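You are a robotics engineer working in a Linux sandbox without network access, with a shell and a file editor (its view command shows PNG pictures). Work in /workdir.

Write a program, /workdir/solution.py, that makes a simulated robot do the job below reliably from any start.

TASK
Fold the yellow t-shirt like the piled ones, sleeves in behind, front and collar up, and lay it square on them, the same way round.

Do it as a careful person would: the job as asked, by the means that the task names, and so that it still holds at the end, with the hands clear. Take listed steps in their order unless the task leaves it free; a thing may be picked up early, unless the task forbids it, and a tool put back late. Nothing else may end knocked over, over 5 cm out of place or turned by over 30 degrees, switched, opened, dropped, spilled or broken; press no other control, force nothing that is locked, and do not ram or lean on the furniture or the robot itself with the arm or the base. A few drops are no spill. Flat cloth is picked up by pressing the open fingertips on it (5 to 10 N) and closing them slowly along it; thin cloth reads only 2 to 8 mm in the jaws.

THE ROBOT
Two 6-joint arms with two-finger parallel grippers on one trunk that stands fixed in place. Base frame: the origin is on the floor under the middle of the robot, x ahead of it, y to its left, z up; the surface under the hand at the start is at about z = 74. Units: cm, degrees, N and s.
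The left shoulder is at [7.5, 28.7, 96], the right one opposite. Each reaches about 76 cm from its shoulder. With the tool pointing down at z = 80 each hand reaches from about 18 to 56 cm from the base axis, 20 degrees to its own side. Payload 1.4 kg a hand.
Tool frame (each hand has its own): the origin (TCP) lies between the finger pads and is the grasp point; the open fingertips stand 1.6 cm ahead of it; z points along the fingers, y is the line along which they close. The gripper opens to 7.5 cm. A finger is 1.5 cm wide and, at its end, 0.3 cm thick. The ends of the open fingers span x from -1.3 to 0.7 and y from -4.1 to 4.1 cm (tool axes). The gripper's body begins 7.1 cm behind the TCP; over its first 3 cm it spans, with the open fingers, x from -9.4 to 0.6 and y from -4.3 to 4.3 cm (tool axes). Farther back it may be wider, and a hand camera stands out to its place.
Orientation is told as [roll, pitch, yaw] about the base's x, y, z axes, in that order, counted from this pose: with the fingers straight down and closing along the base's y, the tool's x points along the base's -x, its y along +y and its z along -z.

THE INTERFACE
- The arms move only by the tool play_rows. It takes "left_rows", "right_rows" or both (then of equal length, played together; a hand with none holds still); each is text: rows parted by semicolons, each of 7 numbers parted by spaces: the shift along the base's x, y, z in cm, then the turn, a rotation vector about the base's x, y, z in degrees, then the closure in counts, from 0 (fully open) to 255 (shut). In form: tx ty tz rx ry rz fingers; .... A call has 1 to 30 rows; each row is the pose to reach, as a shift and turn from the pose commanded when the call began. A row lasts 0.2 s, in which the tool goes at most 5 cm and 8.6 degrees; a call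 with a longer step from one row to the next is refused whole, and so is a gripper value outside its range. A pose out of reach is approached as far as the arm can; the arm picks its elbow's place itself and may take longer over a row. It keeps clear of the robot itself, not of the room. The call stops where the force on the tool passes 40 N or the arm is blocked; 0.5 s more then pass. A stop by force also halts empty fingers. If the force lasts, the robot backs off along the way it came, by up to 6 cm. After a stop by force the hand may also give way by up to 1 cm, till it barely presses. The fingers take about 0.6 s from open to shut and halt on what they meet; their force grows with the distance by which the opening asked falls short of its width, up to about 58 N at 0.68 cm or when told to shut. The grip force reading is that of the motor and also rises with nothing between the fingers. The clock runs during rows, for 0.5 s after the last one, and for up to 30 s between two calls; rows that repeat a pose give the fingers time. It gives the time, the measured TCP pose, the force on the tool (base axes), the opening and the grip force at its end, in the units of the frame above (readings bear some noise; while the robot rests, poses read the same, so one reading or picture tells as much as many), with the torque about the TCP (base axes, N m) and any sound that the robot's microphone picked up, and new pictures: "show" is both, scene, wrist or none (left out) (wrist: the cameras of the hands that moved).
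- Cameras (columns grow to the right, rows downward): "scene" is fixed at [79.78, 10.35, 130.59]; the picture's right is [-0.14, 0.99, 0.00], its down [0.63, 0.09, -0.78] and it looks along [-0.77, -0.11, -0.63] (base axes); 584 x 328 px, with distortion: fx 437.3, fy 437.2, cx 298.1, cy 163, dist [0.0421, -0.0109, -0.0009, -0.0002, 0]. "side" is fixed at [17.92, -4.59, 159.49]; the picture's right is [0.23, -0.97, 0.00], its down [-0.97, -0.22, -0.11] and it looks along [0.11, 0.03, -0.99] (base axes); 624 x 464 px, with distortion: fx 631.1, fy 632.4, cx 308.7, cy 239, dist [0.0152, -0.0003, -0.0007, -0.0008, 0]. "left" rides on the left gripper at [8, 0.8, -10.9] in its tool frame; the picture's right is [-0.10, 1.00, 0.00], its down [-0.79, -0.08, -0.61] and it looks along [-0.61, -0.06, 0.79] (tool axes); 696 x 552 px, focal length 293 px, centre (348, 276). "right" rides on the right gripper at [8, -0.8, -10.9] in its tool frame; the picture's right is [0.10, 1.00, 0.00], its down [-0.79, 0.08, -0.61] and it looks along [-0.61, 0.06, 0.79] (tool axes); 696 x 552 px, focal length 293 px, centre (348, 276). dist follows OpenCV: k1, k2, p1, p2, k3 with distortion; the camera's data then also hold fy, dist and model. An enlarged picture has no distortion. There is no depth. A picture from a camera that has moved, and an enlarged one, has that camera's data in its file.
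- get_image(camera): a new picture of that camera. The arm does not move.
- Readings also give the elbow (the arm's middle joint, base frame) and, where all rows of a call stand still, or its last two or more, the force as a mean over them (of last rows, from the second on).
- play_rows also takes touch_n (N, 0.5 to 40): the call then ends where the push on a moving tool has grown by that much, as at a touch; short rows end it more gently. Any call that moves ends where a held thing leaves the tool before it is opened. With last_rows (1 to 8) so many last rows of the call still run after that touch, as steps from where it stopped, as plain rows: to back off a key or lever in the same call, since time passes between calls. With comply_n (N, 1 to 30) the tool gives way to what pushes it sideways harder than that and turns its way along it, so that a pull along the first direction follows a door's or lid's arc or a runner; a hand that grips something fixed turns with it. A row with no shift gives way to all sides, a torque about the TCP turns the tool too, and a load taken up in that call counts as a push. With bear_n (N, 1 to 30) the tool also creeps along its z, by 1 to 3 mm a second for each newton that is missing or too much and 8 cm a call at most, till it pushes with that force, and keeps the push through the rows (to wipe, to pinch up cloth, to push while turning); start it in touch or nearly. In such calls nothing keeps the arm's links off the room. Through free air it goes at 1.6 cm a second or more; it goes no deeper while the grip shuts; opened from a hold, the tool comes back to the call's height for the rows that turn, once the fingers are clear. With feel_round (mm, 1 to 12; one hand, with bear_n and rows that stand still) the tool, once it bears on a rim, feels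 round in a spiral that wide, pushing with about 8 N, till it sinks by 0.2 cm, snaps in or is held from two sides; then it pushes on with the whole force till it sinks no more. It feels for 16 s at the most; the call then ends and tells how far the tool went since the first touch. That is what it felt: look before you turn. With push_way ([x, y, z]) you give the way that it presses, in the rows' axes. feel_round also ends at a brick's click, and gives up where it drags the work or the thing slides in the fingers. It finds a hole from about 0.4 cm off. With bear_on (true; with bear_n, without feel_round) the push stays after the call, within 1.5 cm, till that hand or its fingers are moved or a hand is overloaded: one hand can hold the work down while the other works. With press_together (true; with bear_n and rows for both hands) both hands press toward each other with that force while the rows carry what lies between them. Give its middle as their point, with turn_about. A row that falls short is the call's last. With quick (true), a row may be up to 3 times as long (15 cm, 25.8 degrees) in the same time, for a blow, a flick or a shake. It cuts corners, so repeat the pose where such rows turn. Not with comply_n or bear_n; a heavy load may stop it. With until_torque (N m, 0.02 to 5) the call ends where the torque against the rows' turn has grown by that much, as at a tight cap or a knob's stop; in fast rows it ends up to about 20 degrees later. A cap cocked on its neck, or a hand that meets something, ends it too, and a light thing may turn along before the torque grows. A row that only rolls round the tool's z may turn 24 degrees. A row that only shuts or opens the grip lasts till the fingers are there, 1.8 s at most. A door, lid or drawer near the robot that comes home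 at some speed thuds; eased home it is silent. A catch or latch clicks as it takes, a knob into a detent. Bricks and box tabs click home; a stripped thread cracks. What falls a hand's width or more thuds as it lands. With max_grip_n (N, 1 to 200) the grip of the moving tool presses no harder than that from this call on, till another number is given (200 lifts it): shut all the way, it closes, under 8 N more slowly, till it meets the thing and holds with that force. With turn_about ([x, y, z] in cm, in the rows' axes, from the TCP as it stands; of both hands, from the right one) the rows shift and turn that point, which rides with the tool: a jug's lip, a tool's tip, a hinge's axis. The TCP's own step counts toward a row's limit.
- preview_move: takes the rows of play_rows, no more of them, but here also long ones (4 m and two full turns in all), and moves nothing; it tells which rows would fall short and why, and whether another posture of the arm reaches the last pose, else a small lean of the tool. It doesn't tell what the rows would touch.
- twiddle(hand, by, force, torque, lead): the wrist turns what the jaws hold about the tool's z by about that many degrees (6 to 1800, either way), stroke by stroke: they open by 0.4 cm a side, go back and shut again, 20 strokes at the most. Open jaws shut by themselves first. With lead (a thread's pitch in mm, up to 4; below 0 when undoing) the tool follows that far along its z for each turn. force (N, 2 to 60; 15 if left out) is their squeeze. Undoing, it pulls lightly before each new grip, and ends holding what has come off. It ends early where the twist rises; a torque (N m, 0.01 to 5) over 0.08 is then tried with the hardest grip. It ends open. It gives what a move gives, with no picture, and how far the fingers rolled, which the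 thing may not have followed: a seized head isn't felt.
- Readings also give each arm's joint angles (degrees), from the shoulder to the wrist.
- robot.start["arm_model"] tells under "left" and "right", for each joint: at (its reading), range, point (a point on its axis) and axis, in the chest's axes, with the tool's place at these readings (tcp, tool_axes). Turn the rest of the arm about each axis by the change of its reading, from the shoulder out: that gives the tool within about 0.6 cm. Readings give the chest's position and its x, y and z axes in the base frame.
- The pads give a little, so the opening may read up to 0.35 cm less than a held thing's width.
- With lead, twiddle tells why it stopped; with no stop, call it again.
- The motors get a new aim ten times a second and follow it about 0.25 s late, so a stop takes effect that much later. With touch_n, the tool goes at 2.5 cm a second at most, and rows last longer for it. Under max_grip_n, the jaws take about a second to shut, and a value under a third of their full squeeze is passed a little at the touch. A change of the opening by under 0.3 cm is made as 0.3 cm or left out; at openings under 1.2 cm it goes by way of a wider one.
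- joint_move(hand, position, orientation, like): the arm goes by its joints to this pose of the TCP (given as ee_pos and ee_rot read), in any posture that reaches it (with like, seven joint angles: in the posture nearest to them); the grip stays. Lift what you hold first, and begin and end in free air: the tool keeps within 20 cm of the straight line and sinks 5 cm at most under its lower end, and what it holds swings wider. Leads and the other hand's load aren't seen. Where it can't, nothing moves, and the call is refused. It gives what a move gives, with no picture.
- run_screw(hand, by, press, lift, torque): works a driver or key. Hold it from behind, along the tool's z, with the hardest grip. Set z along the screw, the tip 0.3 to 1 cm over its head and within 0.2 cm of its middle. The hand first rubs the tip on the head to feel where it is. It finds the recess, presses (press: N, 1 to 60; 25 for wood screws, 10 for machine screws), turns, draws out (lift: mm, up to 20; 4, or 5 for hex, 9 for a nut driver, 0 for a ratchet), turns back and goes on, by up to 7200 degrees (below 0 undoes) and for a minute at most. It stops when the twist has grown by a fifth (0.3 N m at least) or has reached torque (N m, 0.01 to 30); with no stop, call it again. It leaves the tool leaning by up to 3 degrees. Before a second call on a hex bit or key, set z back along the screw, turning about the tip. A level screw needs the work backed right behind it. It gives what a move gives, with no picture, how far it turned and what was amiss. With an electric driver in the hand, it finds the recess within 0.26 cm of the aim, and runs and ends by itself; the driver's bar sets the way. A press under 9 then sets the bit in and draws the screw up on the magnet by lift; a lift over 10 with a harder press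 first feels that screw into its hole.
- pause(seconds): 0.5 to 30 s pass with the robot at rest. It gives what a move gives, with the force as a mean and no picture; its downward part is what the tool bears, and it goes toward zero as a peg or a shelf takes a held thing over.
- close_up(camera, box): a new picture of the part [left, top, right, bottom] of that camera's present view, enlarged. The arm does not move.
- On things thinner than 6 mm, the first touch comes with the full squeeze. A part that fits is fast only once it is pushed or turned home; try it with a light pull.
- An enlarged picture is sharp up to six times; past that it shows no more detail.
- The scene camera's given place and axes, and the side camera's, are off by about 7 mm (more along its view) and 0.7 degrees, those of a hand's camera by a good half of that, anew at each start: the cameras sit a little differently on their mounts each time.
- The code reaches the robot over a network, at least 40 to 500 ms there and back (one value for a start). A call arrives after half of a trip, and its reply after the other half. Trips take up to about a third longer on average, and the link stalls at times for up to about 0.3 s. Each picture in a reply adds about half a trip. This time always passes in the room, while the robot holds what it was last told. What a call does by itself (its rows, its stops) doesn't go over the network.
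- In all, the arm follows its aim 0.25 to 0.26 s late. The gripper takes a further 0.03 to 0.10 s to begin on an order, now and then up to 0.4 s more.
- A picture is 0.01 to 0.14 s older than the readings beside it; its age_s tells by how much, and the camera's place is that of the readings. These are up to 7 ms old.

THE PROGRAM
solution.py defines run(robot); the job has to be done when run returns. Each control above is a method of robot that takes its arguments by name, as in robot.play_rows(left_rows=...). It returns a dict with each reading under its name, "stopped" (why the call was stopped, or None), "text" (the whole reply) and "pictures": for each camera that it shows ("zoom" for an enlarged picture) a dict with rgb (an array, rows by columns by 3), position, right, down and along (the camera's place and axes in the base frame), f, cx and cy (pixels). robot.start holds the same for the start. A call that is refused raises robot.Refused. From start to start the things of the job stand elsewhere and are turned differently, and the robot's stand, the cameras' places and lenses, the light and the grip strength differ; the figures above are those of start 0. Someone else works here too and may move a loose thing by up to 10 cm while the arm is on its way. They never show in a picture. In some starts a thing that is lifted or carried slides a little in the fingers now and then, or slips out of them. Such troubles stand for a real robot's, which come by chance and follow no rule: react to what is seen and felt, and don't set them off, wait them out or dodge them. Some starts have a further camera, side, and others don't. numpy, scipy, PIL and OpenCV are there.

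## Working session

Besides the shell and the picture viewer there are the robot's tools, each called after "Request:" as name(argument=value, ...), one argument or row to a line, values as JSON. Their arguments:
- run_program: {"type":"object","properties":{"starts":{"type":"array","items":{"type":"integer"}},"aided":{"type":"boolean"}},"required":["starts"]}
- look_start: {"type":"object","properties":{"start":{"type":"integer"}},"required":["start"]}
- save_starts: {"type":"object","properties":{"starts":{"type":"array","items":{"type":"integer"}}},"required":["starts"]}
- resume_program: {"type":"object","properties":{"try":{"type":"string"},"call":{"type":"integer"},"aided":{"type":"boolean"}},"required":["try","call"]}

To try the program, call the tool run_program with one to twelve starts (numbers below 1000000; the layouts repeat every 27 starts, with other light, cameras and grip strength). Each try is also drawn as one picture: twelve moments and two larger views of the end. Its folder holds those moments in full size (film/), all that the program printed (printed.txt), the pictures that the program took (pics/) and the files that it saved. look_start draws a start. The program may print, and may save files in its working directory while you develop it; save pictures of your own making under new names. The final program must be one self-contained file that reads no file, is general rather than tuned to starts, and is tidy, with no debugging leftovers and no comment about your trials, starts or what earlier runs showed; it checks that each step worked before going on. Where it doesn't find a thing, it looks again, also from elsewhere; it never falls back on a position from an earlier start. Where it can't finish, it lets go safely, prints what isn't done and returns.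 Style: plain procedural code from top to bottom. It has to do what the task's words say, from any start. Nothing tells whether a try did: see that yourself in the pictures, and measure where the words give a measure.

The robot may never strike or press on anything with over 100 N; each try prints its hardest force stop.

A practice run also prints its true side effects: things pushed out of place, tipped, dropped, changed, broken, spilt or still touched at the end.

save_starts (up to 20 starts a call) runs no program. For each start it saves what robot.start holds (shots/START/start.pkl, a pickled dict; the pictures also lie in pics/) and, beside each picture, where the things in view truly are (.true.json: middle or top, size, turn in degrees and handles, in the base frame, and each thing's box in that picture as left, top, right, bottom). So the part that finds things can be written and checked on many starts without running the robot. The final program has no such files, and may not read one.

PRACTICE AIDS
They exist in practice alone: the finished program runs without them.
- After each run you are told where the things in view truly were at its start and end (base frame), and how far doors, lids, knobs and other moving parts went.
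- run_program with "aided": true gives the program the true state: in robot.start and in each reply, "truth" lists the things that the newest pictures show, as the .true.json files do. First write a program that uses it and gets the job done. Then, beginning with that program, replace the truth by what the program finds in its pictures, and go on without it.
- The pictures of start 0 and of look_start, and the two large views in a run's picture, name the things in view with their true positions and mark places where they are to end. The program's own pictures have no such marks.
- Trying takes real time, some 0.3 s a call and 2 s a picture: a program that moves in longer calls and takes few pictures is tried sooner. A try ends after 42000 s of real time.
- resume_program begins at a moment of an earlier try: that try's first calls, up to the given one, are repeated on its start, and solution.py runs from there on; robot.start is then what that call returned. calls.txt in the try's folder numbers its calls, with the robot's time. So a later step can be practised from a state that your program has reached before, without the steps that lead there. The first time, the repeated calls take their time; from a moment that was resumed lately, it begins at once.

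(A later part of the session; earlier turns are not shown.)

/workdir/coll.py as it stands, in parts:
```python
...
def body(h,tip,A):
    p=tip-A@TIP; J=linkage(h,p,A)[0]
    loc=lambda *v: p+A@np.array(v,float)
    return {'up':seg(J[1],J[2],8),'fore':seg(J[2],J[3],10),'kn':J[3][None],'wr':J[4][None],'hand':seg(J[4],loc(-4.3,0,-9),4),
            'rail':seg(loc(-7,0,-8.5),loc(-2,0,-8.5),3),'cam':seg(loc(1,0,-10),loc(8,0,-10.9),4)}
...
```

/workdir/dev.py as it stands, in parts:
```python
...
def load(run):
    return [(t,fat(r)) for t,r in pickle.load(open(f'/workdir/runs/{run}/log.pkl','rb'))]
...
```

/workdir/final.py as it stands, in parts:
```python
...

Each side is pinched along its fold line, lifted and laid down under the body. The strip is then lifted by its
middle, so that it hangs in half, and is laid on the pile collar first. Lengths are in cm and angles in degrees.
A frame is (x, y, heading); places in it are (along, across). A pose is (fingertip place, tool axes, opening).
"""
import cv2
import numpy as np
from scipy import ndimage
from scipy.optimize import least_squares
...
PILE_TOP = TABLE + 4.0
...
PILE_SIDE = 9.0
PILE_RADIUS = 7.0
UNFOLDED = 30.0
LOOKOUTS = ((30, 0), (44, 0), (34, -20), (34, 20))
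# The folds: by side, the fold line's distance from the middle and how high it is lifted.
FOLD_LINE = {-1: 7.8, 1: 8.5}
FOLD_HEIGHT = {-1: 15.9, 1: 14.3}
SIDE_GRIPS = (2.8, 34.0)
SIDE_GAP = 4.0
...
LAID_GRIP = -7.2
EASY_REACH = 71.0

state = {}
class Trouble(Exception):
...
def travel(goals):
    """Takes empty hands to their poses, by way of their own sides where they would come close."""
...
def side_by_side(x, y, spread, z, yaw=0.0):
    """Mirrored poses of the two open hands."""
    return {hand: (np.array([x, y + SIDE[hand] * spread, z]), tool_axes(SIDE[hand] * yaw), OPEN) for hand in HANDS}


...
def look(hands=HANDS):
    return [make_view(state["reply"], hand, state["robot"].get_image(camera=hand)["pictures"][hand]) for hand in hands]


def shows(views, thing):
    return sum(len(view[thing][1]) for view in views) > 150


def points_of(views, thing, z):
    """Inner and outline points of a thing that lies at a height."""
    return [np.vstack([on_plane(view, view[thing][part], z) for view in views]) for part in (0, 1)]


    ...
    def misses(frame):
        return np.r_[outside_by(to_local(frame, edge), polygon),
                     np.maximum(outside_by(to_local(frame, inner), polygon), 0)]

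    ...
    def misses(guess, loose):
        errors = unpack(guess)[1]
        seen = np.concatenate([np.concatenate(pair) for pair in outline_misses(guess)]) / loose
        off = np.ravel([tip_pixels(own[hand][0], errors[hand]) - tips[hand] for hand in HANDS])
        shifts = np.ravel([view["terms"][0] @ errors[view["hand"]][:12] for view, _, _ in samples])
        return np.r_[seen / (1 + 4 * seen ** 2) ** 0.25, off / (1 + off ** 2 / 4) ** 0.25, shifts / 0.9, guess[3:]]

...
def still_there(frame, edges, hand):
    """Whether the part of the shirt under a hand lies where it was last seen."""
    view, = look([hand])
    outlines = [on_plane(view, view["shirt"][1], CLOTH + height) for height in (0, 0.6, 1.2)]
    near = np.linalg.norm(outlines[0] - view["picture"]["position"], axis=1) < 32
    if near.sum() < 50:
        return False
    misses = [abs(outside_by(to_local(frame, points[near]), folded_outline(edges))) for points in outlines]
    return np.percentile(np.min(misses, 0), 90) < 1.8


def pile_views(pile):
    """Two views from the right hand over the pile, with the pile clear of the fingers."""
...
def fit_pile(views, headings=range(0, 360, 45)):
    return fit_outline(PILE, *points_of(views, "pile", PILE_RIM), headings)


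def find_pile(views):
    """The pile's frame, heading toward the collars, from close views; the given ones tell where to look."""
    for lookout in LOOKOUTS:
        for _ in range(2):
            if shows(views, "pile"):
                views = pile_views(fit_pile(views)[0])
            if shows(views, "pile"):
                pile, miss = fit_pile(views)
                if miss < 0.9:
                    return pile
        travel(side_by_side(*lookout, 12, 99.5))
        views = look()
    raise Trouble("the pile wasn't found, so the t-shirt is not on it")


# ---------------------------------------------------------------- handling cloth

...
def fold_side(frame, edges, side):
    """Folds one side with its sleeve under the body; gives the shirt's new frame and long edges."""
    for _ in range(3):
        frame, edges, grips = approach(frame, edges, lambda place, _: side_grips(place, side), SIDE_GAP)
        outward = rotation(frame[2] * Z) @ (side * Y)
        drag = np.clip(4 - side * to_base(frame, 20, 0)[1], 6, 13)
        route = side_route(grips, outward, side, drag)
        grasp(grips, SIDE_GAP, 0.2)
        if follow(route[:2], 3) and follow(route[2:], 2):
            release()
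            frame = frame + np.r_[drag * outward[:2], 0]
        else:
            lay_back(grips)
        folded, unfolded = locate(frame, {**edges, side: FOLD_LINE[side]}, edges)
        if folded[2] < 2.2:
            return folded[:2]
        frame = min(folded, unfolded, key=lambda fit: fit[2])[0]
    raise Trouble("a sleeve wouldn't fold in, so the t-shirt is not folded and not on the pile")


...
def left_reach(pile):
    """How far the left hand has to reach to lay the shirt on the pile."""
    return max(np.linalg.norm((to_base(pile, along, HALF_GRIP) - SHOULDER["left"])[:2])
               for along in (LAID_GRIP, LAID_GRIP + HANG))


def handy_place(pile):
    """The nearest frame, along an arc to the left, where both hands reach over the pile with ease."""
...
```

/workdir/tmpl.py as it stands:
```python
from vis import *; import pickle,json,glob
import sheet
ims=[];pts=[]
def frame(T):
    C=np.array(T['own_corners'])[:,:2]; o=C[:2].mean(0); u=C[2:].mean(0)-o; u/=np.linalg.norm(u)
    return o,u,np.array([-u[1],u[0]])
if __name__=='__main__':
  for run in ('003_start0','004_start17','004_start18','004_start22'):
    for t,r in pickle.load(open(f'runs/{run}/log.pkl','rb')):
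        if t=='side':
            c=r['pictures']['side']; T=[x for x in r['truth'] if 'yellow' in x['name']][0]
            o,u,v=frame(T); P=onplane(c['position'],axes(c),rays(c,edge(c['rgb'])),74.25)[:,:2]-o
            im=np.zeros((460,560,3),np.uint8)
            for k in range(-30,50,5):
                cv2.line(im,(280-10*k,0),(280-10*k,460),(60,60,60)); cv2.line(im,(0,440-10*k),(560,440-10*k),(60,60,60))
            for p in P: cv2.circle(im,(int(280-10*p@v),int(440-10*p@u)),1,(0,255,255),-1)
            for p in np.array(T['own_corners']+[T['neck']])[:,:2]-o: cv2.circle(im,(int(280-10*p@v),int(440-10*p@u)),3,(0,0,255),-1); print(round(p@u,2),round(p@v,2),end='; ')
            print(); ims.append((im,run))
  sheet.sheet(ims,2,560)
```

```bash
cd /workdir && cat wrap.py && echo ------- && cat dev.py && echo ------ && cat solution.py && echo ----- && cat fk.sh && ls
```

```text
"""Logging hooks around final.py for practice runs."""
import final as F, numpy as np
from dev import *
N={'n':0}
def hook(name,before=None,after=None):
    f=getattr(F,name)
    def g(*a,**k):
        if before: before(*a,**k)
        r=f(*a,**k)
        if after: after(r,*a,**k)
        return r
    setattr(F,name,g)
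def step(*a): N['n']+=1; N['f']=0
def fol(*a): N['f']+=1; tag(f"way{N['n']}_{N['f']}")
def show(p): return ' '.join(f"{h[0]} {v[0]} {F.Rotation.from_matrix(v[1]@F.DOWN).as_euler('ZXY',degrees=True).round()}" for h,v in p.items())
hook('survey',lambda:(N.update(n=0),tag('survey')),lambda r:say('frame',r[0]))
hook('fold_side',step); hook('lift_middle',step)
hook('hover',lambda *a:tag(f"hover{N['n']}")); hook('grasp',lambda *a:tag(f"pinch{N['n']}"))
hook('pinch',None,lambda r,h,*a:say('held',h,F.thickness(h),F.state['reply'][h+'_grasp_force']))
hook('follow',fol,lambda r,*a:r or say('FOLLOW FAILED'))
hook('release',lambda *a:tag(f"open{N['n']}")); hook('lay_back',lambda *a:say('LAY BACK'))
hook('locate',lambda *a:tag(f"after{N['n']}"),lambda r,*a:say('located',r[0][0],[-round(float(r[0][1][-1]),2),round(float(r[0][1][1]),2)],round(r[0][2],2),*[f'other {x[2]:.1f}' for x in r[1:]]))
hook('still_there',None,lambda r,*a:r or say('MOVED?'))
hook('find_pile',lambda *a:tag('pile'))
hook('fit_pile',None,lambda r,*a:say('pilefit',r[0],round(r[1],2)))
hook('carry',None,lambda *a:tag('over3'))
hook('laying_route',None,lambda r,*a:[say('lay',show(p)) for p in r])
hook('inspect',lambda *a:tag('after3'))
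-------
import os, pickle, time, copy, glob, traceback
import numpy as np, cv2
import final as core
from final import state, HANDS
np.set_printoptions(precision=2,suppress=True,linewidth=170)
D={'tag':'','log':[],'n':0}
def tag(t): D['tag']=t
def say(*a):
    open('trace.txt','a').write(' '.join(str(x) for x in a)+'\n')
def claim(name):
    os.makedirs('/tmp/claim',exist_ok=True)
    for i in range(100):
        try: os.mkdir(f'/tmp/claim/{name}_{i}'); return i
        except FileExistsError: pass
def slim(r):
    r=dict(r)
    if r.get('pictures'):
        r['pictures']={k:{**v,'rgb':cv2.imencode('.jpg',v['rgb'],[1,96,cv2.IMWRITE_JPEG_SAMPLING_FACTOR,cv2.IMWRITE_JPEG_SAMPLING_FACTOR_444])[1]} for k,v in r['pictures'].items()}
    return r
def fat(r):
    r=dict(r)
    if r.get('pictures'): r['pictures']={k:{**v,'rgb':cv2.imdecode(v['rgb'],1)} for k,v in r['pictures'].items()}
    return r
class Logged:
    def __init__(s,robot):
        s.r=robot; s.start=robot.start; s.Refused=robot.Refused; D['t0']=time.time(); D['last']=robot.start
        D['log'].append(('start',slim(robot.start)))
    def __getattr__(s,name):
        def call(**k):
            r=getattr(s.r,name)(**k); D['n']+=1
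            if 'left_ee_pos' in r:
                D['last']=r
                t=f"#{D['n']} [{D['tag']}] {name} n={max([len(v.split(';')) for a,v in k.items() if a.endswith('t_rows')]+[0])} t={r['time']} real={time.time()-D['t0']:.0f}"+(f" STOP={r['stopped'][:150]}" if r['stopped'] else '')
                for h in HANDS:
                    if h+'_rows' in k or name!='play_rows':
                        tip=core.tip_pose(h,*core.read_pose(r,h))[0]
                        t+=f"\n    {h[0]} tip={tip} rot={np.round(r[h+'_ee_rot'],1)} F={r.get(h+'_mean force',r[h+'_force'])} gap={r[h+'_finger_gap']} g={r[h+'_grasp_force']}"
                t+=''.join('\n    ! '+l[:260] for l in r.get('text','').split('\n') if any(w in l for w in ('reach','sound','left the','heard','slid','slip')))
                say(t)
            D['log'].append((D['tag'],slim({**D['last'],**r,'pictures':r.get('pictures',{})})))
            return r
        return call
def truth(name,r=None):
    for r in ([r] if r else [x for _,x in D['log'][::-1]]):
        for x in r.get('truth') or []:
            if name in x['name']: return x
def snap(t,cams=('scene',)):
    old=D['tag']; tag(t)
    for c in cams:
        if c in state['robot'].start['pictures']: state['robot'].get_image(camera=c)
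    tag(old)
def dump():
    pickle.dump(D['log'],open('log.pkl','wb'))
    pickle.dump({k:v for k,v in state.items() if k not in('robot','reply')},open('state.pkl','wb'))
def load(run):
    return [(t,fat(r)) for t,r in pickle.load(open(f'/workdir/runs/{run}/log.pkl','rb'))]
def guarded(fn,robot):
    try: fn(Logged(robot))
    except Exception: say(traceback.format_exc()); print(D['tag'],traceback.format_exc().strip().split('\n')[-1][:100])
    dump()
------
import sys; sys.path.insert(0,'/workdir')
from wrap import *
def tp(): return np.array([np.r_[truth(c)['centre'],truth(c)['yaw']+90] for c in('blue','red')]).ravel()
def main(robot):
    F.state.update(robot=robot, reply=robot.start, errors={h: np.zeros(18) for h in HANDS},aim={h: F.read_pose(robot.start,h) for h in HANDS}, gap={h:F.OPEN for h in HANDS})
    frame,views=F.survey()
    F.travel({'left':(np.array([34,15,97.]),F.tool_axes(-60),F.OPEN)})
    home=F.find_pile([v for v in views if v['hand']=='right']); say('T0',tp(),home)
    goal=F.handy_place(home); say('goal',goal,F.push_line(home,goal,-1)); tag('slide1')
    F.slide(home,goal,-1); pile=F.fit_pile(F.pile_views(goal))[0]; say('T1',tp(),pile)
    say('back',F.push_line(pile,home,1)); tag('slide2')
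    F.slide(pile,home,1); pile=F.fit_pile(F.pile_views(home))[0]; say('T2',tp(),pile)
def run(robot): guarded(main,robot)
-----
#!/bin/bash
# dry run on two cores
sed 's#/tmp/fk#/tmp/fk2#g' fake.py > fake2.py
A=(); B=(); i=0; for n in "$@"; do if ((i++%2)); then B+=($n); else A+=($n); fi; done
python3 fake.py ${A[@]} > /tmp/a.txt 2>&1 & python3 fake2.py ${B[@]} > /tmp/b.txt 2>&1; wait
cp /tmp/fk2/trace?*.txt /tmp/fk/ 2>/dev/null; rm -f /tmp/fk2/trace?*.txt; cat /tmp/a.txt /tmp/b.txt | cut -c1-220
__pycache__
cal1.py
cal2.pkl
cal2.py
chk.py
chk2.py
clos.py
col.py
coll.py
coll2.py
core.py
dbg10.py
dbg11.py
dev.py
ev.py
exp_full.py
fake.py
fake2.py
final.py
final_v1.py
fk.sh
flaps.py
gaps.py
hov.py
kin.py
layouts.pkl
lib.py
m_right.png
m_scene.png
m_side.png
mont.py
ortho.py
perr.py
perr2.py
pics
pile.py
rate.py
reach.py
reach2.py
reach3.py
res.py
res2.py
res3.py
res4.py
res5.py
res6.py
runs
sheet.py
shots
solution.py
start0
steps.py
strips.py
t3.py
t4.py
t5.py
tab.py
tcal.py
tips.py
tips2.py
tmpl.py
tp.py
v.png
v2.png
vis.py
wrap.py
```

```bash
cd /workdir && sed -n 895,915p final.py; cat fake.py; cat strips.py; cat ortho.py; ls runs | tail -30; cat runs/015*/printed.txt 2>/dev/null | head -20
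```

```text
def run(robot):
    state.update(robot=robot, reply=robot.start, errors={hand: np.zeros(18) for hand in HANDS},
                 aim={hand: read_pose(robot.start, hand) for hand in HANDS}, gap={hand: OPEN for hand in HANDS})
    try:
        frame, views = survey()
        edges = {-1: UNFOLDED, 1: UNFOLDED}
        for side in (-1, 1):
            frame, edges = fold_side(frame, edges, side)
        pile = find_pile([view for view in views if view["hand"] == "right"])
        grips = lift_middle(frame, edges)
        inspect(stack(grips, pile))
    except (Trouble, robot.Refused) as trouble:
        print(f"Not done: {trouble}.")
        try:
            let_go()
        except robot.Refused:
            print("The hands couldn't be lifted clear.")
"""Kinematic stand-in: checks that the program's code runs and its rows are legal."""
import pickle,sys,os,numpy as np,json
from scipy.spatial.transform import Rotation as Ro
import core,vis
from core import *
import final
class Fake:
    class Refused(Exception): pass
    def __init__(s,n):
        s.start=pickle.load(open(f'/workdir/shots/{n}/start.pkl','rb')); s.r=dict(s.start); s.n=n
        th={}
        for c in ('left','right','scene','side'):
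            try:
                for t in json.load(open(f'/workdir/shots/{n}/pics/000_{c}.true.json'))['things']: th[t['name']]=t
            except FileNotFoundError: pass
        s.start['truth']=s.r['truth']=list(th.values()); s.p={h:read_pose(s.start,h) for h in HANDS}; s.worst=99; s.shape=final.SHIRT; s.bad={}
        from tmpl import frame
        o,u,v=frame([t for t in th.values() if 'yellow' in t['name']][0]); s.frame=np.r_[o,np.degrees(np.arctan2(u[1],u[0]))]
        B=[t for t in th.values() if 'blue' in t['name']][0]; s.pile=np.r_[B['centre'][:2],B['yaw']+90]
        s.mount={h:(s.p[h][1].T@(s.start['pictures'][h]['position']-s.p[h][0]),s.p[h][1].T@vis.axes(s.start['pictures'][h])) for h in HANDS}
    def play_rows(s,**k):
        tr={h:[(s.p[h][0]+s.p[h][1]@TIP,s.p[h][1])] for h in HANDS}
        for h in HANDS:
            if h+'_rows' not in k: continue
            R=np.array([[float(x) for x in r.split()] for r in k[h+'_rows'].split(';')]); assert len(R)<=30
            p0,A0=s.p[h]; p,A=p0,A0
            for r in R:
                q,B=p0+r[:3],Ro.from_rotvec(r[3:6],degrees=True).as_matrix()@A0
                assert np.linalg.norm(q-p)<=5 and angle_between(A,B)<=8.6 and 0<=r[6]<=255,(h,np.linalg.norm(q-p),angle_between(A,B))
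                p,A=q,B; tr[h].append((p+A@TIP,A)); m=linkage(h,p,A)[2].min()
                if m<1: import dev; t=dev.D['tag']+':j'+h[0]+str(linkage(h,p,A)[2].argmin()); s.bad[t]=round(min(s.bad.get(t,9),m))
                s.worst=min(s.worst,m)
            s.p[h]=p,A; s.r[h+'_ee_pos']=list(p); s.r[h+'_ee_rot']=list(Ro.from_matrix(A@DOWN).as_euler('xyz',degrees=True))
            s.r[h+"_finger_gap"]=max(.5,7.5*(1-R[-1,6]/255))
        for i in range(len(R)):
            B=[balls(h,*tr[h][min(i,len(tr[h])-1)]) for h in HANDS]; c=arm_clearance(*B).min(); d=min(room_clearance(b).min() for b in B)
            import dev; t=dev.D['tag']
            if c<3.5: s.bad[t+':arm']=round(min(s.bad.get(t+':arm',9),c),1)
            if d<.3: s.bad[t+':room']=round(min(s.bad.get(t+':room',9),d),1)
        s.r['time']+=.2*len(R)+.5
        return {**s.r,'stopped':None,'pictures':{},'text':''}
    def pause(s,seconds): return {**s.r,'stopped':None,'pictures':{}}
    def get_image(s,camera):
        c=dict(s.start['pictures'][camera])
        if camera in HANDS:
            p,A=s.p[camera]; c['position']=p+A@s.mount[camera][0]; c['right'],c['down'],c['along']=(A@s.mount[camera][1]).T
            im=np.full((552,696,3),190,np.uint8)
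            for f,poly,z,col in ((s.frame,s.shape,CLOTH,(180,140,30)),(s.pile,final.PILE,77.3,(70,120,150))):
                uv,d=vis.proj(c,np.array([to_base(f,a,b,z) for a,b in poly]))
                if d.min()>1: cv2.fillPoly(im,[uv.round().astype(np.int32)],col)
            c['rgb']=im
        return {'pictures':{camera:c}}
if __name__=='__main__':
    os.makedirs('/tmp/fk',exist_ok=True); os.chdir('/tmp/fk')
    import solution,dev
    solution.claim=lambda _:n
    def cal(v,f): final.state['outline']=final.SHIRT; return R.frame
    final.calibrate=cal; real=final.locate
    def loc(frame,*shapes):
        R.frame=frame; R.shape=final.folded_outline(shapes[0]); real(frame,*shapes); return [(frame,e,0.) for e in shapes]
    final.locate=loc; final.still_there=lambda *a:True
    for n in map(int,sys.argv[1:]):
        R=Fake(n)
        open('trace.txt','w'); solution.run(R); print(n,'room',round(R.worst),'time',round(R.r['time']),{k:float(v) for k,v in R.bad.items()}); os.rename('trace.txt',f'trace{n}.txt')
"""Mosaic of the two side views, fingers masked out."""
import sys,re,pickle,cv2,numpy as np,sheet
import final as F
from dev import load
def runlog(n,s):
    d=f'{int(n):03d}_start{s}'; F.state.update(pickle.load(open(f'runs/{d}/state.pkl','rb'))); return load(d)
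def tr(L,name,tag=None):
    for t,r in L[::-1]:
        if tag and t!=tag: continue
        for x in r.get('truth') or []:
            if name in x['name']: return x
def ortho(v,frame,z,u0,u1,w,k=10):
    U,V=np.meshgrid(np.arange(u1,u0,-1/k),np.arange(w,-w,-1/k),indexing='ij')
    P=np.r_[frame[:2],z]+np.stack([U,V,0*U],-1)@F.rotation(frame[2]*F.Z).T
    c,A=F.camera(v,F.state['errors'][v['hand']]); l=(P-c)@A; p=v['picture']
    uv=(l[...,:2]/np.maximum(l[...,2:],.1)*p['f']+[p['cx'],p['cy']]).astype(np.float32)
    im=cv2.remap(p['rgb'][:,:,::-1].copy(),uv[...,0],uv[...,1],1)
    return (255*(im/255.)**.8).astype(np.uint8)
def views(L,tag):
    return [F.make_view(r,h,r['pictures'][h]) for t,r in L if t==tag for h in F.HANDS if h in r.get('pictures',{})]
def merge(ims):
    s=[cv2.GaussianBlur(cv2.cvtColor(i,cv2.COLOR_BGR2HSV)[...,1:].astype(np.float32)@np.float32([1,1]),(0,0),1) for i in ims]
    return np.where((s[0]>s[1]-45)[...,None],ims[0],ims[1])
if __name__=='__main__':
    ims=[]; tag=sys.argv[1]; cols=int(sys.argv[2])
    for a in sys.argv[3:]:
        n,runs=a.split(':')
        for s in runs.split(','):
            L=runlog(n,s); vs=views(L,tag)[-2:]
            if not vs: continue
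            if tag in('after1','after2'):
                inner,edge=F.points_of(vs,'shirt',74.5); c=(edge[:,:2].min(0)+edge[:,:2].max(0))/2
                y=[x for x in L[0][1]['truth'] if 'yellow' in x['name']] if L[0][1].get('truth') else None
                h=float(re.findall(r'frame \[\s*\S+\s+\S+\s+(\S+?)\s*\]',open(f'runs/{int(n):03d}_start{s}/trace.txt').read())[0])
                ims.append((merge([ortho(v,np.r_[c,h],74.7,-24,24,13 if tag=='after2' else 19) for v in vs]),f'{n}:{s}'))
            else:
                B=tr(L,'blue',tag); 
                f=np.r_[B['centre'][:2],B['yaw']+90] if B else np.array(re.findall(r'pilefit \[(.*?)\]',open(f'runs/{int(n):03d}_start{s}/trace.txt').read())[-1].split(),float)
                for v in vs:
                    im=ortho(v,f,79.5,-15,15,15,12); cv2.rectangle(im,(180-108,180-119),(180+108,180+119),(0,255,0),1); ims.append((im,f'{n}:{s} {tag}'))
    sheet.sheet(ims,cols,1900//cols)
import sys,pickle,cv2,numpy as np,sheet,glob
from core import *
from dev import load
def runlog(n,s):
    d=f'{int(n):03d}_start{s}'; state.update(pickle.load(open(f'runs/{d}/state.pkl','rb'))); return load(d)
def views(L,tag,cams=HANDS):
    return [make_view(r,h) for t,r in L if t==tag for h in cams if h in r.get('pictures',{})]
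def ortho(v,frame,z,u0,u1,w,k=10):
    U,V=np.meshgrid(np.arange(u1,u0,-1/k),np.arange(w,-w,-1/k),indexing='ij')
    P=np.r_[frame[:2],z]+np.stack([U,V,0*U],-1)@turn(Z,frame[2]).T
    uv=in_picture(v,P.reshape(-1,3)).reshape(U.shape+(2,)).astype(np.float32)
    im=cv2.remap(v['picture']['rgb'][:,:,::-1].copy(),uv[...,0],uv[...,1],1)
    return (255*(im/255.)**.8).astype(np.uint8)
def tr(L,name,tag=None):
    for t,r in L[::-1]:
        if tag and t!=tag: continue
        for x in r.get('truth') or []:
            if name in x['name']: return x
if __name__=='__main__':
    n,runs=sys.argv[1].split(':'); ims=[]; cols=int(sys.argv[3])
    for s in runs.split(','):
        L=runlog(n,s)
        for tag in sys.argv[2].split(','):
            vs=views(L,tag)
            if not vs: continue
            if tag in('after1','after2'):
                inner,edge=shirt_points(vs); c=inner[:,:2].mean(0); w,e=np.linalg.eigh(np.cov(inner[:,:2].T)); a=np.degrees(np.arctan(e[1,1]/e[0,1])) if tag=='after2' else 0
                for v in vs[-2:]: ims.append((ortho(v,np.r_[c,a],74.6,-25,25,14 if tag=='after2' else 22),f'{s} {tag}'))
            else:
                B=tr(L,'blue'); f=np.r_[B['centre'][:2],B['yaw']+90]
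                for v in vs[-2:]:
                    im=ortho(v,f,79,-15,15,15,12); cv2.rectangle(im,(180-108,180-119),(180+108,180+119),(0,255,0),1); ims.append((im,f'{s} {tag}'))
    sheet.sheet(ims,cols,1900//cols if len(sys.argv)<5 else int(sys.argv[4]))
013_start20
013_start22
013_start23
013_start24
013_start4
013_start9
014_start10
014_start11
014_start12
014_start14
014_start15
014_start21
014_start25
014_start26
014_start3
014_start6
014_start7
014_start8
015_start10
015_start11
015_start12
015_start14
015_start15
015_start21
015_start25
015_start26
015_start3
015_start6
015_start7
015_start8
```

View /workdir/start0/pics/000_scene.png

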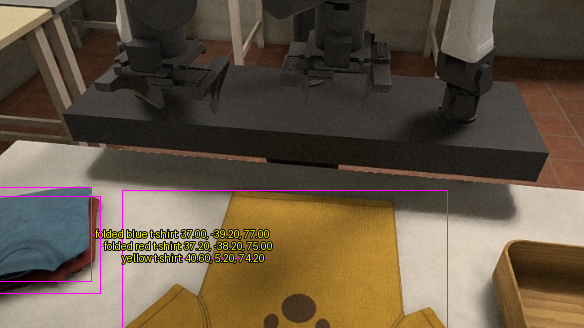

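```bash
cd /workdir && python3 - <<'E'
import pickle,json,numpy as np, final as F
np.set_printoptions(precision=1,suppress=True)
from tmpl import frame
for n in range(27):
    th={}
    for c in ('left','right','scene','side'):
        try:
            for t in json.load(open(f'shots/{n}/pics/000_{c}.true.json'))['things']: th[t['name']]=t
        except FileNotFoundError: pass
    B=[t for t in th.values() if 'blue' in t['name']][0]; p=np.r_[B['centre'][:2],B['yaw']+90]
    o,u,v=frame([t for t in th.values() if 'yellow' in t['name']][0]); f=np.r_[o,np.degrees(np.arctan2(u[1],u[0]))]
    r=F.left_reach(p); g=F.handy_place(p) if r>72 else p
    print(n,'shirt',f,'pile',p,round(r,1),g-p, list(th) if n<2 else '')
E
```

```text
0 shirt [20.1  4.6  2. ] pile [ 37.  -39.2  24. ] 72.1 [-1.2  2.7  0. ] ['yellow t-shirt', 'folded blue t-shirt', 'folded red t-shirt']
1 shirt [19.4  3.9 -3.1] pile [ 33.4 -41.2  25. ] 72.7 [-1.3  2.7  0. ] ['yellow t-shirt', 'folded blue t-shirt', 'folded red t-shirt', 'washing basket']
2 shirt [21.   0.6  2.7] pile [ 30.3 -39.5  26. ] 70.4 [0. 0. 0.] 
3 shirt [18.4 -0.9  2.9] pile [ 38. -43.  28.] 76.1 [-2.8  5.3  0. ] 
4 shirt [25.7  8.1  8.4] pile [ 42.8 -34.1  11. ] 73.9 [-0.6  2.9  2. ] 
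5 shirt [20.7 16.1 -6.4] pile [ 38.4 -31.8   4. ] 70.7 [0. 0. 0.] 
6 shirt [17.7  3.5 -2.7] pile [ 39.5 -39.1   1. ] 77.9 [-0.7  5.  13. ] 
7 shirt [25.5 -0.6  2.7] pile [ 40.  -42.8   9. ] 79.7 [-1.8  5.7 16. ] 
8 shirt [21.4  0.4 -6. ] pile [ 38.2 -43.9  34. ] 77.9 [-4.5  6.6  0. ] 
9 shirt [19.6  7.1  2. ] pile [ 40.6 -34.9   5. ] 74.3 [-0.4  3.   4. ] 
10 shirt [32.8  0.1  0.5] pile [ 36.1 -40.7   0. ] 77.6 [-0.5  5.  11. ] 
11 shirt [20.9 -3.9  6.1] pile [ 32.7 -44.8  -6. ] 80.7 [-0.4  7.  18. ] 
12 shirt [24.7  2.2 -1. ] pile [ 43.2 -41.2  30. ] 76.5 [-3.   5.2  0. ] 
13 shirt [20.6  5.   0.3] pile [ 25.2 -32.8   6. ] 64.2 [0. 0. 0.] 
14 shirt [21.1 -1.5 14.4] pile [ 36.4 -40.  -27. ] 82.1 [ 2.4  9.7 26. ] 
15 shirt [20.9 -6.   0.1] pile [ 42.1 -49.3  22. ] 83.8 [-4.9 12.1  0. ] 
16 shirt [19.6  9.2  2.6] pile [ 27.8 -30.3  21. ] 60.3 [0. 0. 0.] 
17 shirt [23.2  7.  -5.4] pile [ 34.4 -38.4  -2. ] 75.1 [-0.1  3.   8. ] 
18 shirt [22.7  4.6  3.4] pile [ 32.9 -37.8  18. ] 69.9 [0. 0. 0.] 
19 shirt [21.1  5.8 11.9] pile [ 32.9 -33.1  38. ] 66.6 [0. 0. 0.] 
20 shirt [21.9 11.8  6.8] pile [ 33.5 -26.7 -31. ] 69.9 [0. 0. 0.] 
21 shirt [22.  -5.7 12.7] pile [ 40.1 -42.6 -28. ] 86.4 [ 2.3 12.8 36. ] 
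22 shirt [27.8  2.2  7.9] pile [ 36.9 -35.7  15. ] 70.9 [0. 0. 0.] 
23 shirt [23.5  6.7  4.4] pile [ 40.2 -34.3  10. ] 72.6 [-0.5  3.   0. ] 
24 shirt [22.4  1.4  8.4] pile [ 35.1 -40.5  15. ] 74.0 [-0.8  2.9  1. ] 
25 shirt [22.3  2.3 -1.8] pile [ 44.1 -41.9  -5. ] 84.0 [-1.1  9.9 23. ] 
26 shirt [20.2 -3.8  2.2] pile [ 38.7 -46.8  10. ] 82.2 [-2.6  8.6 13. ] 
```

```bash
cd /workdir && ls runs/012_start*/ | head -30; ls runs | grep 01[23]; grep -n "def pat" -A22 runs/013_start4/*.py runs/012*/*.py 2>/dev/null | head -60
```

```text
runs/012_start0/:
calls.txt
film
film.png
log.pkl
pics
printed.txt
solution.py
state.pkl
trace.txt

runs/012_start1/:
calls.txt
film
film.png
log.pkl
pics
printed.txt
solution.py
state.pkl
trace.txt

runs/012_start12/:
calls.txt
film
film.png
log.pkl
pics
printed.txt
solution.py
012_start0
012_start1
012_start12
012_start17
012_start18
012_start19
012_start20
012_start22
012_start23
012_start24
012_start4
012_start9
013_start0
013_start1
013_start12
013_start17
013_start18
013_start19
013_start20
013_start22
013_start23
013_start24
013_start4
013_start9
```

```bash
cd /workdir && grep -n "pat" -A3 runs/013_start*/trace.txt | cut -c1-200 | head -70
```

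```text
(no output)
```

```bash
cd /workdir && cat runs/013_start4/solution.py; cut -c1-180 runs/013_start4/trace.txt | tail -40
```

```text
import sys; sys.path.insert(0,'/workdir')
import steps
from steps import *
from dev import *
def main(robot):
    k=claim('h'); print(k,end=' ')
    begin(robot); tag('survey')
    frame,worst,views=survey()
    for i in range(4):
        v=(k*4+i+k//2)%8; hand='right'; gap=4
        tip=to_base(frame,5+7.5*i,-6,CLOTH)
        plan,_=postures({hand:(tip,np.array([frame[2],0,0]))},{hand:[.15,LEVEL,.1]})
        tip,axes,_=posed(plan,gap)[hand]
        tag('hover')
        if i==0: travel({hand:(tip+4*Z,axes,gap),'left':(np.array([35,25,97.]),tool_axes(),OPEN)})
        else: move({hand:[(tip+3*Z,axes,gap)]})
        tag('pinch'); move({hand:[(tip+.4*Z,axes,gap)]},2.5); press(hand,[gap]*4,7.5)
        t0=state['reply']['time']; f0=state['reply'][hand+'_force'][2]
        tip,axes,_=aimed_pose(hand)
        gaps=[0] if v in(0,2,5) else list(np.linspace(gap,0,6)[1:])+([0,0] if v>5 else [])
        wig=.1*(v>5)
        opts=dict(max_grip_n=40 if v in(2,3) else 200)
        if v in(0,1,2,3,6): opts.update(bear_n=7.5,push_way=[0,0,-1])
        r=send({hand:[(tip+wig*(-1)**j*axes[:,0],axes,g) for j,g in enumerate(gaps)]},**opts)
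        a=(v,round(r['time']-t0,1),r[hand+'_finger_gap'],r[hand+'_grasp_force'],round(f0),round(r[hand+'_force'][2]),bool(r['stopped']))
        say('RES',*a)
        cut_short(r)
        r=send({hand:[(tip+.6*Z,axes,gap),(tip+1.5*Z,axes,gap),(tip+3*Z,axes,gap)]},max_grip_n=200); cut_short(r)
def run(robot): guarded(main,robot)
#12 [pinch] play_rows n=4 t=17.2 real=87
    r tip=[31.74  2.54 74.16] rot=[0.0, 1.4, 7.9] F=[0.51, -0.38, 8.56] gap=3.88 g=0.0
#13 [pinch] play_rows n=1 t=19.0 real=155
    r tip=[31.6   2.67 74.25] rot=[0.2, 1.7, 7.9] F=[0.5, -4.1, 9.3] gap=0.31 g=41.0
RES 2 1.8 0.31 41.0 13 9 False
#14 [pinch] play_rows n=3 t=20.2 real=203
    r tip=[31.74  2.84 76.29] rot=[0.6, 1.3, 7.7] F=[0.7, 0.7, -2.7] gap=4.0 g=0.0
#15 [hover] play_rows n=4 t=21.7 real=214
    r tip=[39.43  4.29 77.37] rot=[1.2, 0.3, 7.0] F=[-4.8, -4.1, 0.9] gap=4.0 g=0.0
#16 [pinch] play_rows n=3 t=22.9 real=223
    r tip=[38.94  3.79 74.97] rot=[0.2, 1.7, 7.2] F=[-1.8, -1.7, 1.0] gap=4.0 g=0.1
#17 [pinch] play_rows n=4 t=24.3 real=270
    r tip=[38.93  3.86 74.23] rot=[0.3, 1.7, 7.2] F=[-1.38, -0.98, 5.2] gap=4.0 g=0.1
#18 [pinch] play_rows n=5 t=26.5 real=360
    r tip=[38.91  3.85 74.28] rot=[0.5, 1.9, 7.3] F=[-0.14, -0.12, 9.31] gap=0.32 g=52.8
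RES 3 2.2 0.32 52.8 13 9 False
#19 [pinch] play_rows n=3 t=27.7 real=404
    r tip=[39.08  3.96 76.18] rot=[0.7, 1.5, 7.3] F=[0.1, 0.0, -1.0] gap=4.02 g=0.1
#20 [hover] play_rows n=4 t=29.1 real=407
    r tip=[46.31  5.06 77.32] rot=[1.1, -10.8, 7.1] F=[-5.3, -4.7, 0.8] gap=4.02 g=0.1
#21 [pinch] play_rows n=3 t=30.4 real=420
    r tip=[46.28  4.94 74.82] rot=[0.8, -10.7, 7.3] F=[-2.7, -1.8, 0.8] gap=4.02 g=0.1
#22 [pinch] play_rows n=4 t=31.8 real=468
    r tip=[46.33  4.93 74.37] rot=[0.9, -10.8, 7.3] F=[-1.8, -1.05, 6.21] gap=4.02 g=0.0
#23 [pinch] play_rows n=5 t=34.2 real=558
    r tip=[46.46  5.07 74.36] rot=[0.9, -11.3, 7.7] F=[1.38, 1.39, 12.05] gap=0.34 g=52.6
RES 4 2.4 0.34 52.6 10 13 False
#24 [pinch] play_rows n=3 t=35.4 real=608
    r tip=[46.74  5.25 76.33] rot=[1.2, -11.4, 7.6] F=[-1.0, -2.0, -0.8] gap=4.03 g=0.1
#25 [hover] play_rows n=4 t=37.0 real=658
    r tip=[53.62  6.03 77.03] rot=[1.2, -26.3, 9.7] F=[-6.5, -5.2, 0.7] gap=4.03 g=0.0
#26 [pinch] play_rows n=3 t=38.2 real=688
    r tip=[53.71  6.04 74.75] rot=[1.1, -26.5, 9.8] F=[-0.5, -0.2, 3.7] gap=4.05 g=0.1
#27 [pinch] play_rows n=4 t=39.6 real=754
    r tip=[54.    6.06 74.6 ] rot=[1.0, -27.3, 9.8] F=[-1.45, -0.19, 7.48] gap=4.05 g=0.3
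#28 [pinch] play_rows n=1 t=45.3 real=1040
    r tip=[54.46  6.18 74.67] rot=[1.0, -28.5, 9.6] F=[1.61, 1.78, 7.82] gap=0.36 g=18.3
RES 5 5.7 0.36 18.3 10 8 False
#29 [pinch] play_rows n=3 t=46.5 real=1088
    r tip=[54.09  5.94 76.41] rot=[0.4, -27.6, 9.9] F=[0.1, 0.5, -2.6] gap=3.98 g=0.1
```

```bash
cd /workdir && cat runs/014_start3/solution.py; tail -32 runs/014_start3/trace.txt | cut -c1-170
```

```text
import sys; sys.path.insert(0,'/workdir')
from wrap import *
def main(robot):
    k=claim('i'); say('variant',k); print(k,end=' ')
    F.state['sway']=.1*(k%2)
    F.run(robot)
    if D['tag']!='after3': return
    B=truth('blue'); pile=np.r_[B['centre'][:2],B['yaw']+90]
    tag('pat'); A=F.tool_axes(pile[2]-90,0,35)
    for v in (5.5,-1):
        p=F.to_base(pile,-5.5,v,F.PILE_TOP+1)
        F.move({'right':[(p+6*F.Z,A,2.5)]}); F.move({'right':[(p,A,2.5)]},2); F.move({'right':[(p+6*F.Z,A,2.5)]})
    tag('patted'); F.pile_views(pile)
def run(robot): guarded(main,robot)
#70 [open3] play_rows n=5 t=141.6 real=3313
    l tip=[ 32.56 -37.87  85.38] rot=[55.0, -72.6, -102.3] F=[3.1, -7.9, -2.3] gap=3.38 g=0.0
#71 [open3] play_rows n=6 t=143.6 real=3376
    l tip=[ 34.6  -24.8   94.84] rot=[55.6, -73.2, -101.9] F=[1.8, -4.5, -0.6] gap=3.98 g=0.0
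#72 [way3_4] play_rows n=7 t=145.9 real=3444
    r tip=[ 34.68 -50.15  79.9 ] rot=[24.1, 32.6, -59.2] F=[-1.2, 4.1, 3.7] gap=0.66 g=42.4
#73 [open3] play_rows n=6 t=147.9 real=3495
    r tip=[ 34.58 -51.29  81.71] rot=[23.5, 30.8, -60.2] F=[-0.1, 0.1, -1.4] gap=3.49 g=0.1
#74 [open3] play_rows n=4 t=150.1 real=3529
    r tip=[ 35.21 -54.62  89.9 ] rot=[25.5, 18.9, -65.4] F=[1.6, -0.7, -2.0] gap=4.1 g=0.1
#75 [after3] play_rows n=13 t=153.6 real=3534
    l tip=[34.33  8.05 96.74] rot=[-1.2, -0.7, -58.8] F=[-3.8, 3.4, -1.8] gap=7.46 g=0.1
#76 [after3] play_rows n=6 t=155.8 real=3537
    r tip=[ 35.47 -40.72  98.84] rot=[5.2, -0.9, -69.4] F=[-0.2, -0.5, -1.0] gap=7.5 g=0.0
#78 [after3] play_rows n=13 t=159.9 real=3544
    r tip=[ 34.11 -42.08  98.57] rot=[-1.0, -3.6, 11.5] F=[2.4, -0.6, 1.1] gap=7.5 g=0.1
#80 [pat] play_rows n=14 t=164.2 real=3552
    r tip=[ 30.75 -41.12  84.06] rot=[-2.8, 36.8, -67.2] F=[-3.0, 2.7, 0.7] gap=2.48 g=0.0
#81 [pat] play_rows n=5 t=166.1 real=3577
    r tip=[ 30.19 -40.36  79.57] rot=[-5.2, 41.3, -69.8] F=[0.7, -2.4, 14.0] gap=2.48 g=0.4
#82 [pat] play_rows n=4 t=167.8 real=3614
    r tip=[ 30.81 -40.94  83.61] rot=[-2.4, 37.4, -67.9] F=[0.7, -0.1, -1.9] gap=2.48 g=0.1
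#83 [pat] play_rows n=4 t=169.5 real=3616
    r tip=[ 33.98 -46.53  84.02] rot=[2.1, 29.4, -68.4] F=[-1.2, 3.2, 0.6] gap=2.48 g=0.2
#84 [pat] play_rows n=5 t=171.4 real=3632
    r tip=[ 33.54 -46.24  79.34] rot=[-2.0, 36.5, -69.6] F=[1.8, -3.1, 15.8] gap=2.48 g=0.1
#85 [pat] play_rows n=4 t=173.3 real=3668
    r tip=[ 33.58 -46.37  84.02] rot=[1.8, 30.2, -67.9] F=[3.4, -2.3, -1.5] gap=2.48 g=0.0
#86 [patted] play_rows n=6 t=175.4 real=3671
    r tip=[ 34.66 -40.57  98.56] rot=[4.7, -0.6, -69.8] F=[-0.1, -0.4, -2.3] gap=7.46 g=0.0
#88 [patted] play_rows n=13 t=179.7 real=3677
    r tip=[ 33.66 -42.2   98.62] rot=[-0.9, -3.5, 11.6] F=[3.2, -1.4, 1.2] gap=7.46 g=0.0
```

```bash
cd /workdir && cp final.py final_v2.py && python3 - <<'E'
s=open('final.py').read()
def rep(a,b,n=1):
    global s
    assert s.count(a)==n,(a,s.count(a)); s=s.replace(a,b)
rep('''Each side is pinched along its fold line, lifted and laid down under the body. The strip is then lifted by its
middle, so that it hangs in half, and is laid on the pile collar first. Lengths are in cm and angles in degrees.
A frame is (x, y, heading); places in it are (along, across). A pose is (fingertip place, tool axes, opening).
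''','''Each side is pinched along its fold line, lifted and laid down under the body. The strip is then lifted by its
middle, so that it hangs in half, and is laid on the pile collar first. A pile that the left hand can't reach over is
slid nearer for that, and slid back afterwards.

Lengths are in cm and angles in degrees. A frame is (x, y, heading); places in it are (along, across).
A pose is (fingertip place, tool axes, opening).
''')
rep("PILE_RADIUS = 7.0","PILE_RADIUS = 6.1")
rep("FOLD_LINE = {-1: 7.8, 1: 8.5}","FOLD_LINE = {-1: 7.8, 1: 9.0}")
rep("SIDE_GRIPS = (2.8, 34.0)","FOLD_DRAG = {-1: (6, 13), 1: (4.5, 4.5)}\nSIDE_GRIPS = (2.8, 34.0)")
rep("[1], 6, 13)","[1], *FOLD_DRAG[side])")
rep("EASY_REACH = 71.0","EASY_REACH = 71.0\nFULL_REACH = 73.0")
rep("if folded[2] < 2.2:","if folded[2] < 3:")
rep("return np.percentile(np.min(misses, 0), 90) < 1.8","return np.percentile(np.min(misses, 0), 80) < 2.5")
a=s.index("def find_pile(views):"); b=s.index("# ---------------------------------------------------------------- handling cloth")
s=s[:a]+'''def sight_pile(views):
    """The pile's frame, heading toward the collars, if the views show it, and how far its outline misses."""
    return fit_pile(views) if shows(views, "pile") else (None, np.inf)


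def find_pile(pile):
    """The pile's frame from close views, taken first where it is thought to be."""
    for lookout in LOOKOUTS:
        for _ in range(2):
            if pile is not None:
                pile, miss = sight_pile(pile_views(pile))
                if miss < 0.9:
                    return pile
        travel(side_by_side(*lookout, 12, 99.5))
        pile, _ = sight_pile(look())
    raise Trouble("the pile wasn't found, so the t-shirt is not on it")


def find_top(pile):
    """Outline points of what lies on top of the pile, and whether that is the yellow shirt."""
    views = pile_views(pile)
    if shows(views, "shirt"):
        inner, edge = points_of(views, "shirt", PILE_TOP + 1)
        return inner, edge, True
    return None


'''+s[b:]
open('final.py','w').write(s)
E
grep -n "def find_top" -A10 final.py
```

```text
634:def find_top(pile):
635-    """Outline points of what lies on top of the pile, and whether that is the yellow shirt."""
636-    views = pile_views(pile)
637-    if shows(views, "shirt"):
638-        inner, edge = points_of(views, "shirt", PILE_TOP + 1)
639-        return inner, edge, True
640-    return None
641-
642-
643-# ---------------------------------------------------------------- handling cloth
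644-
```

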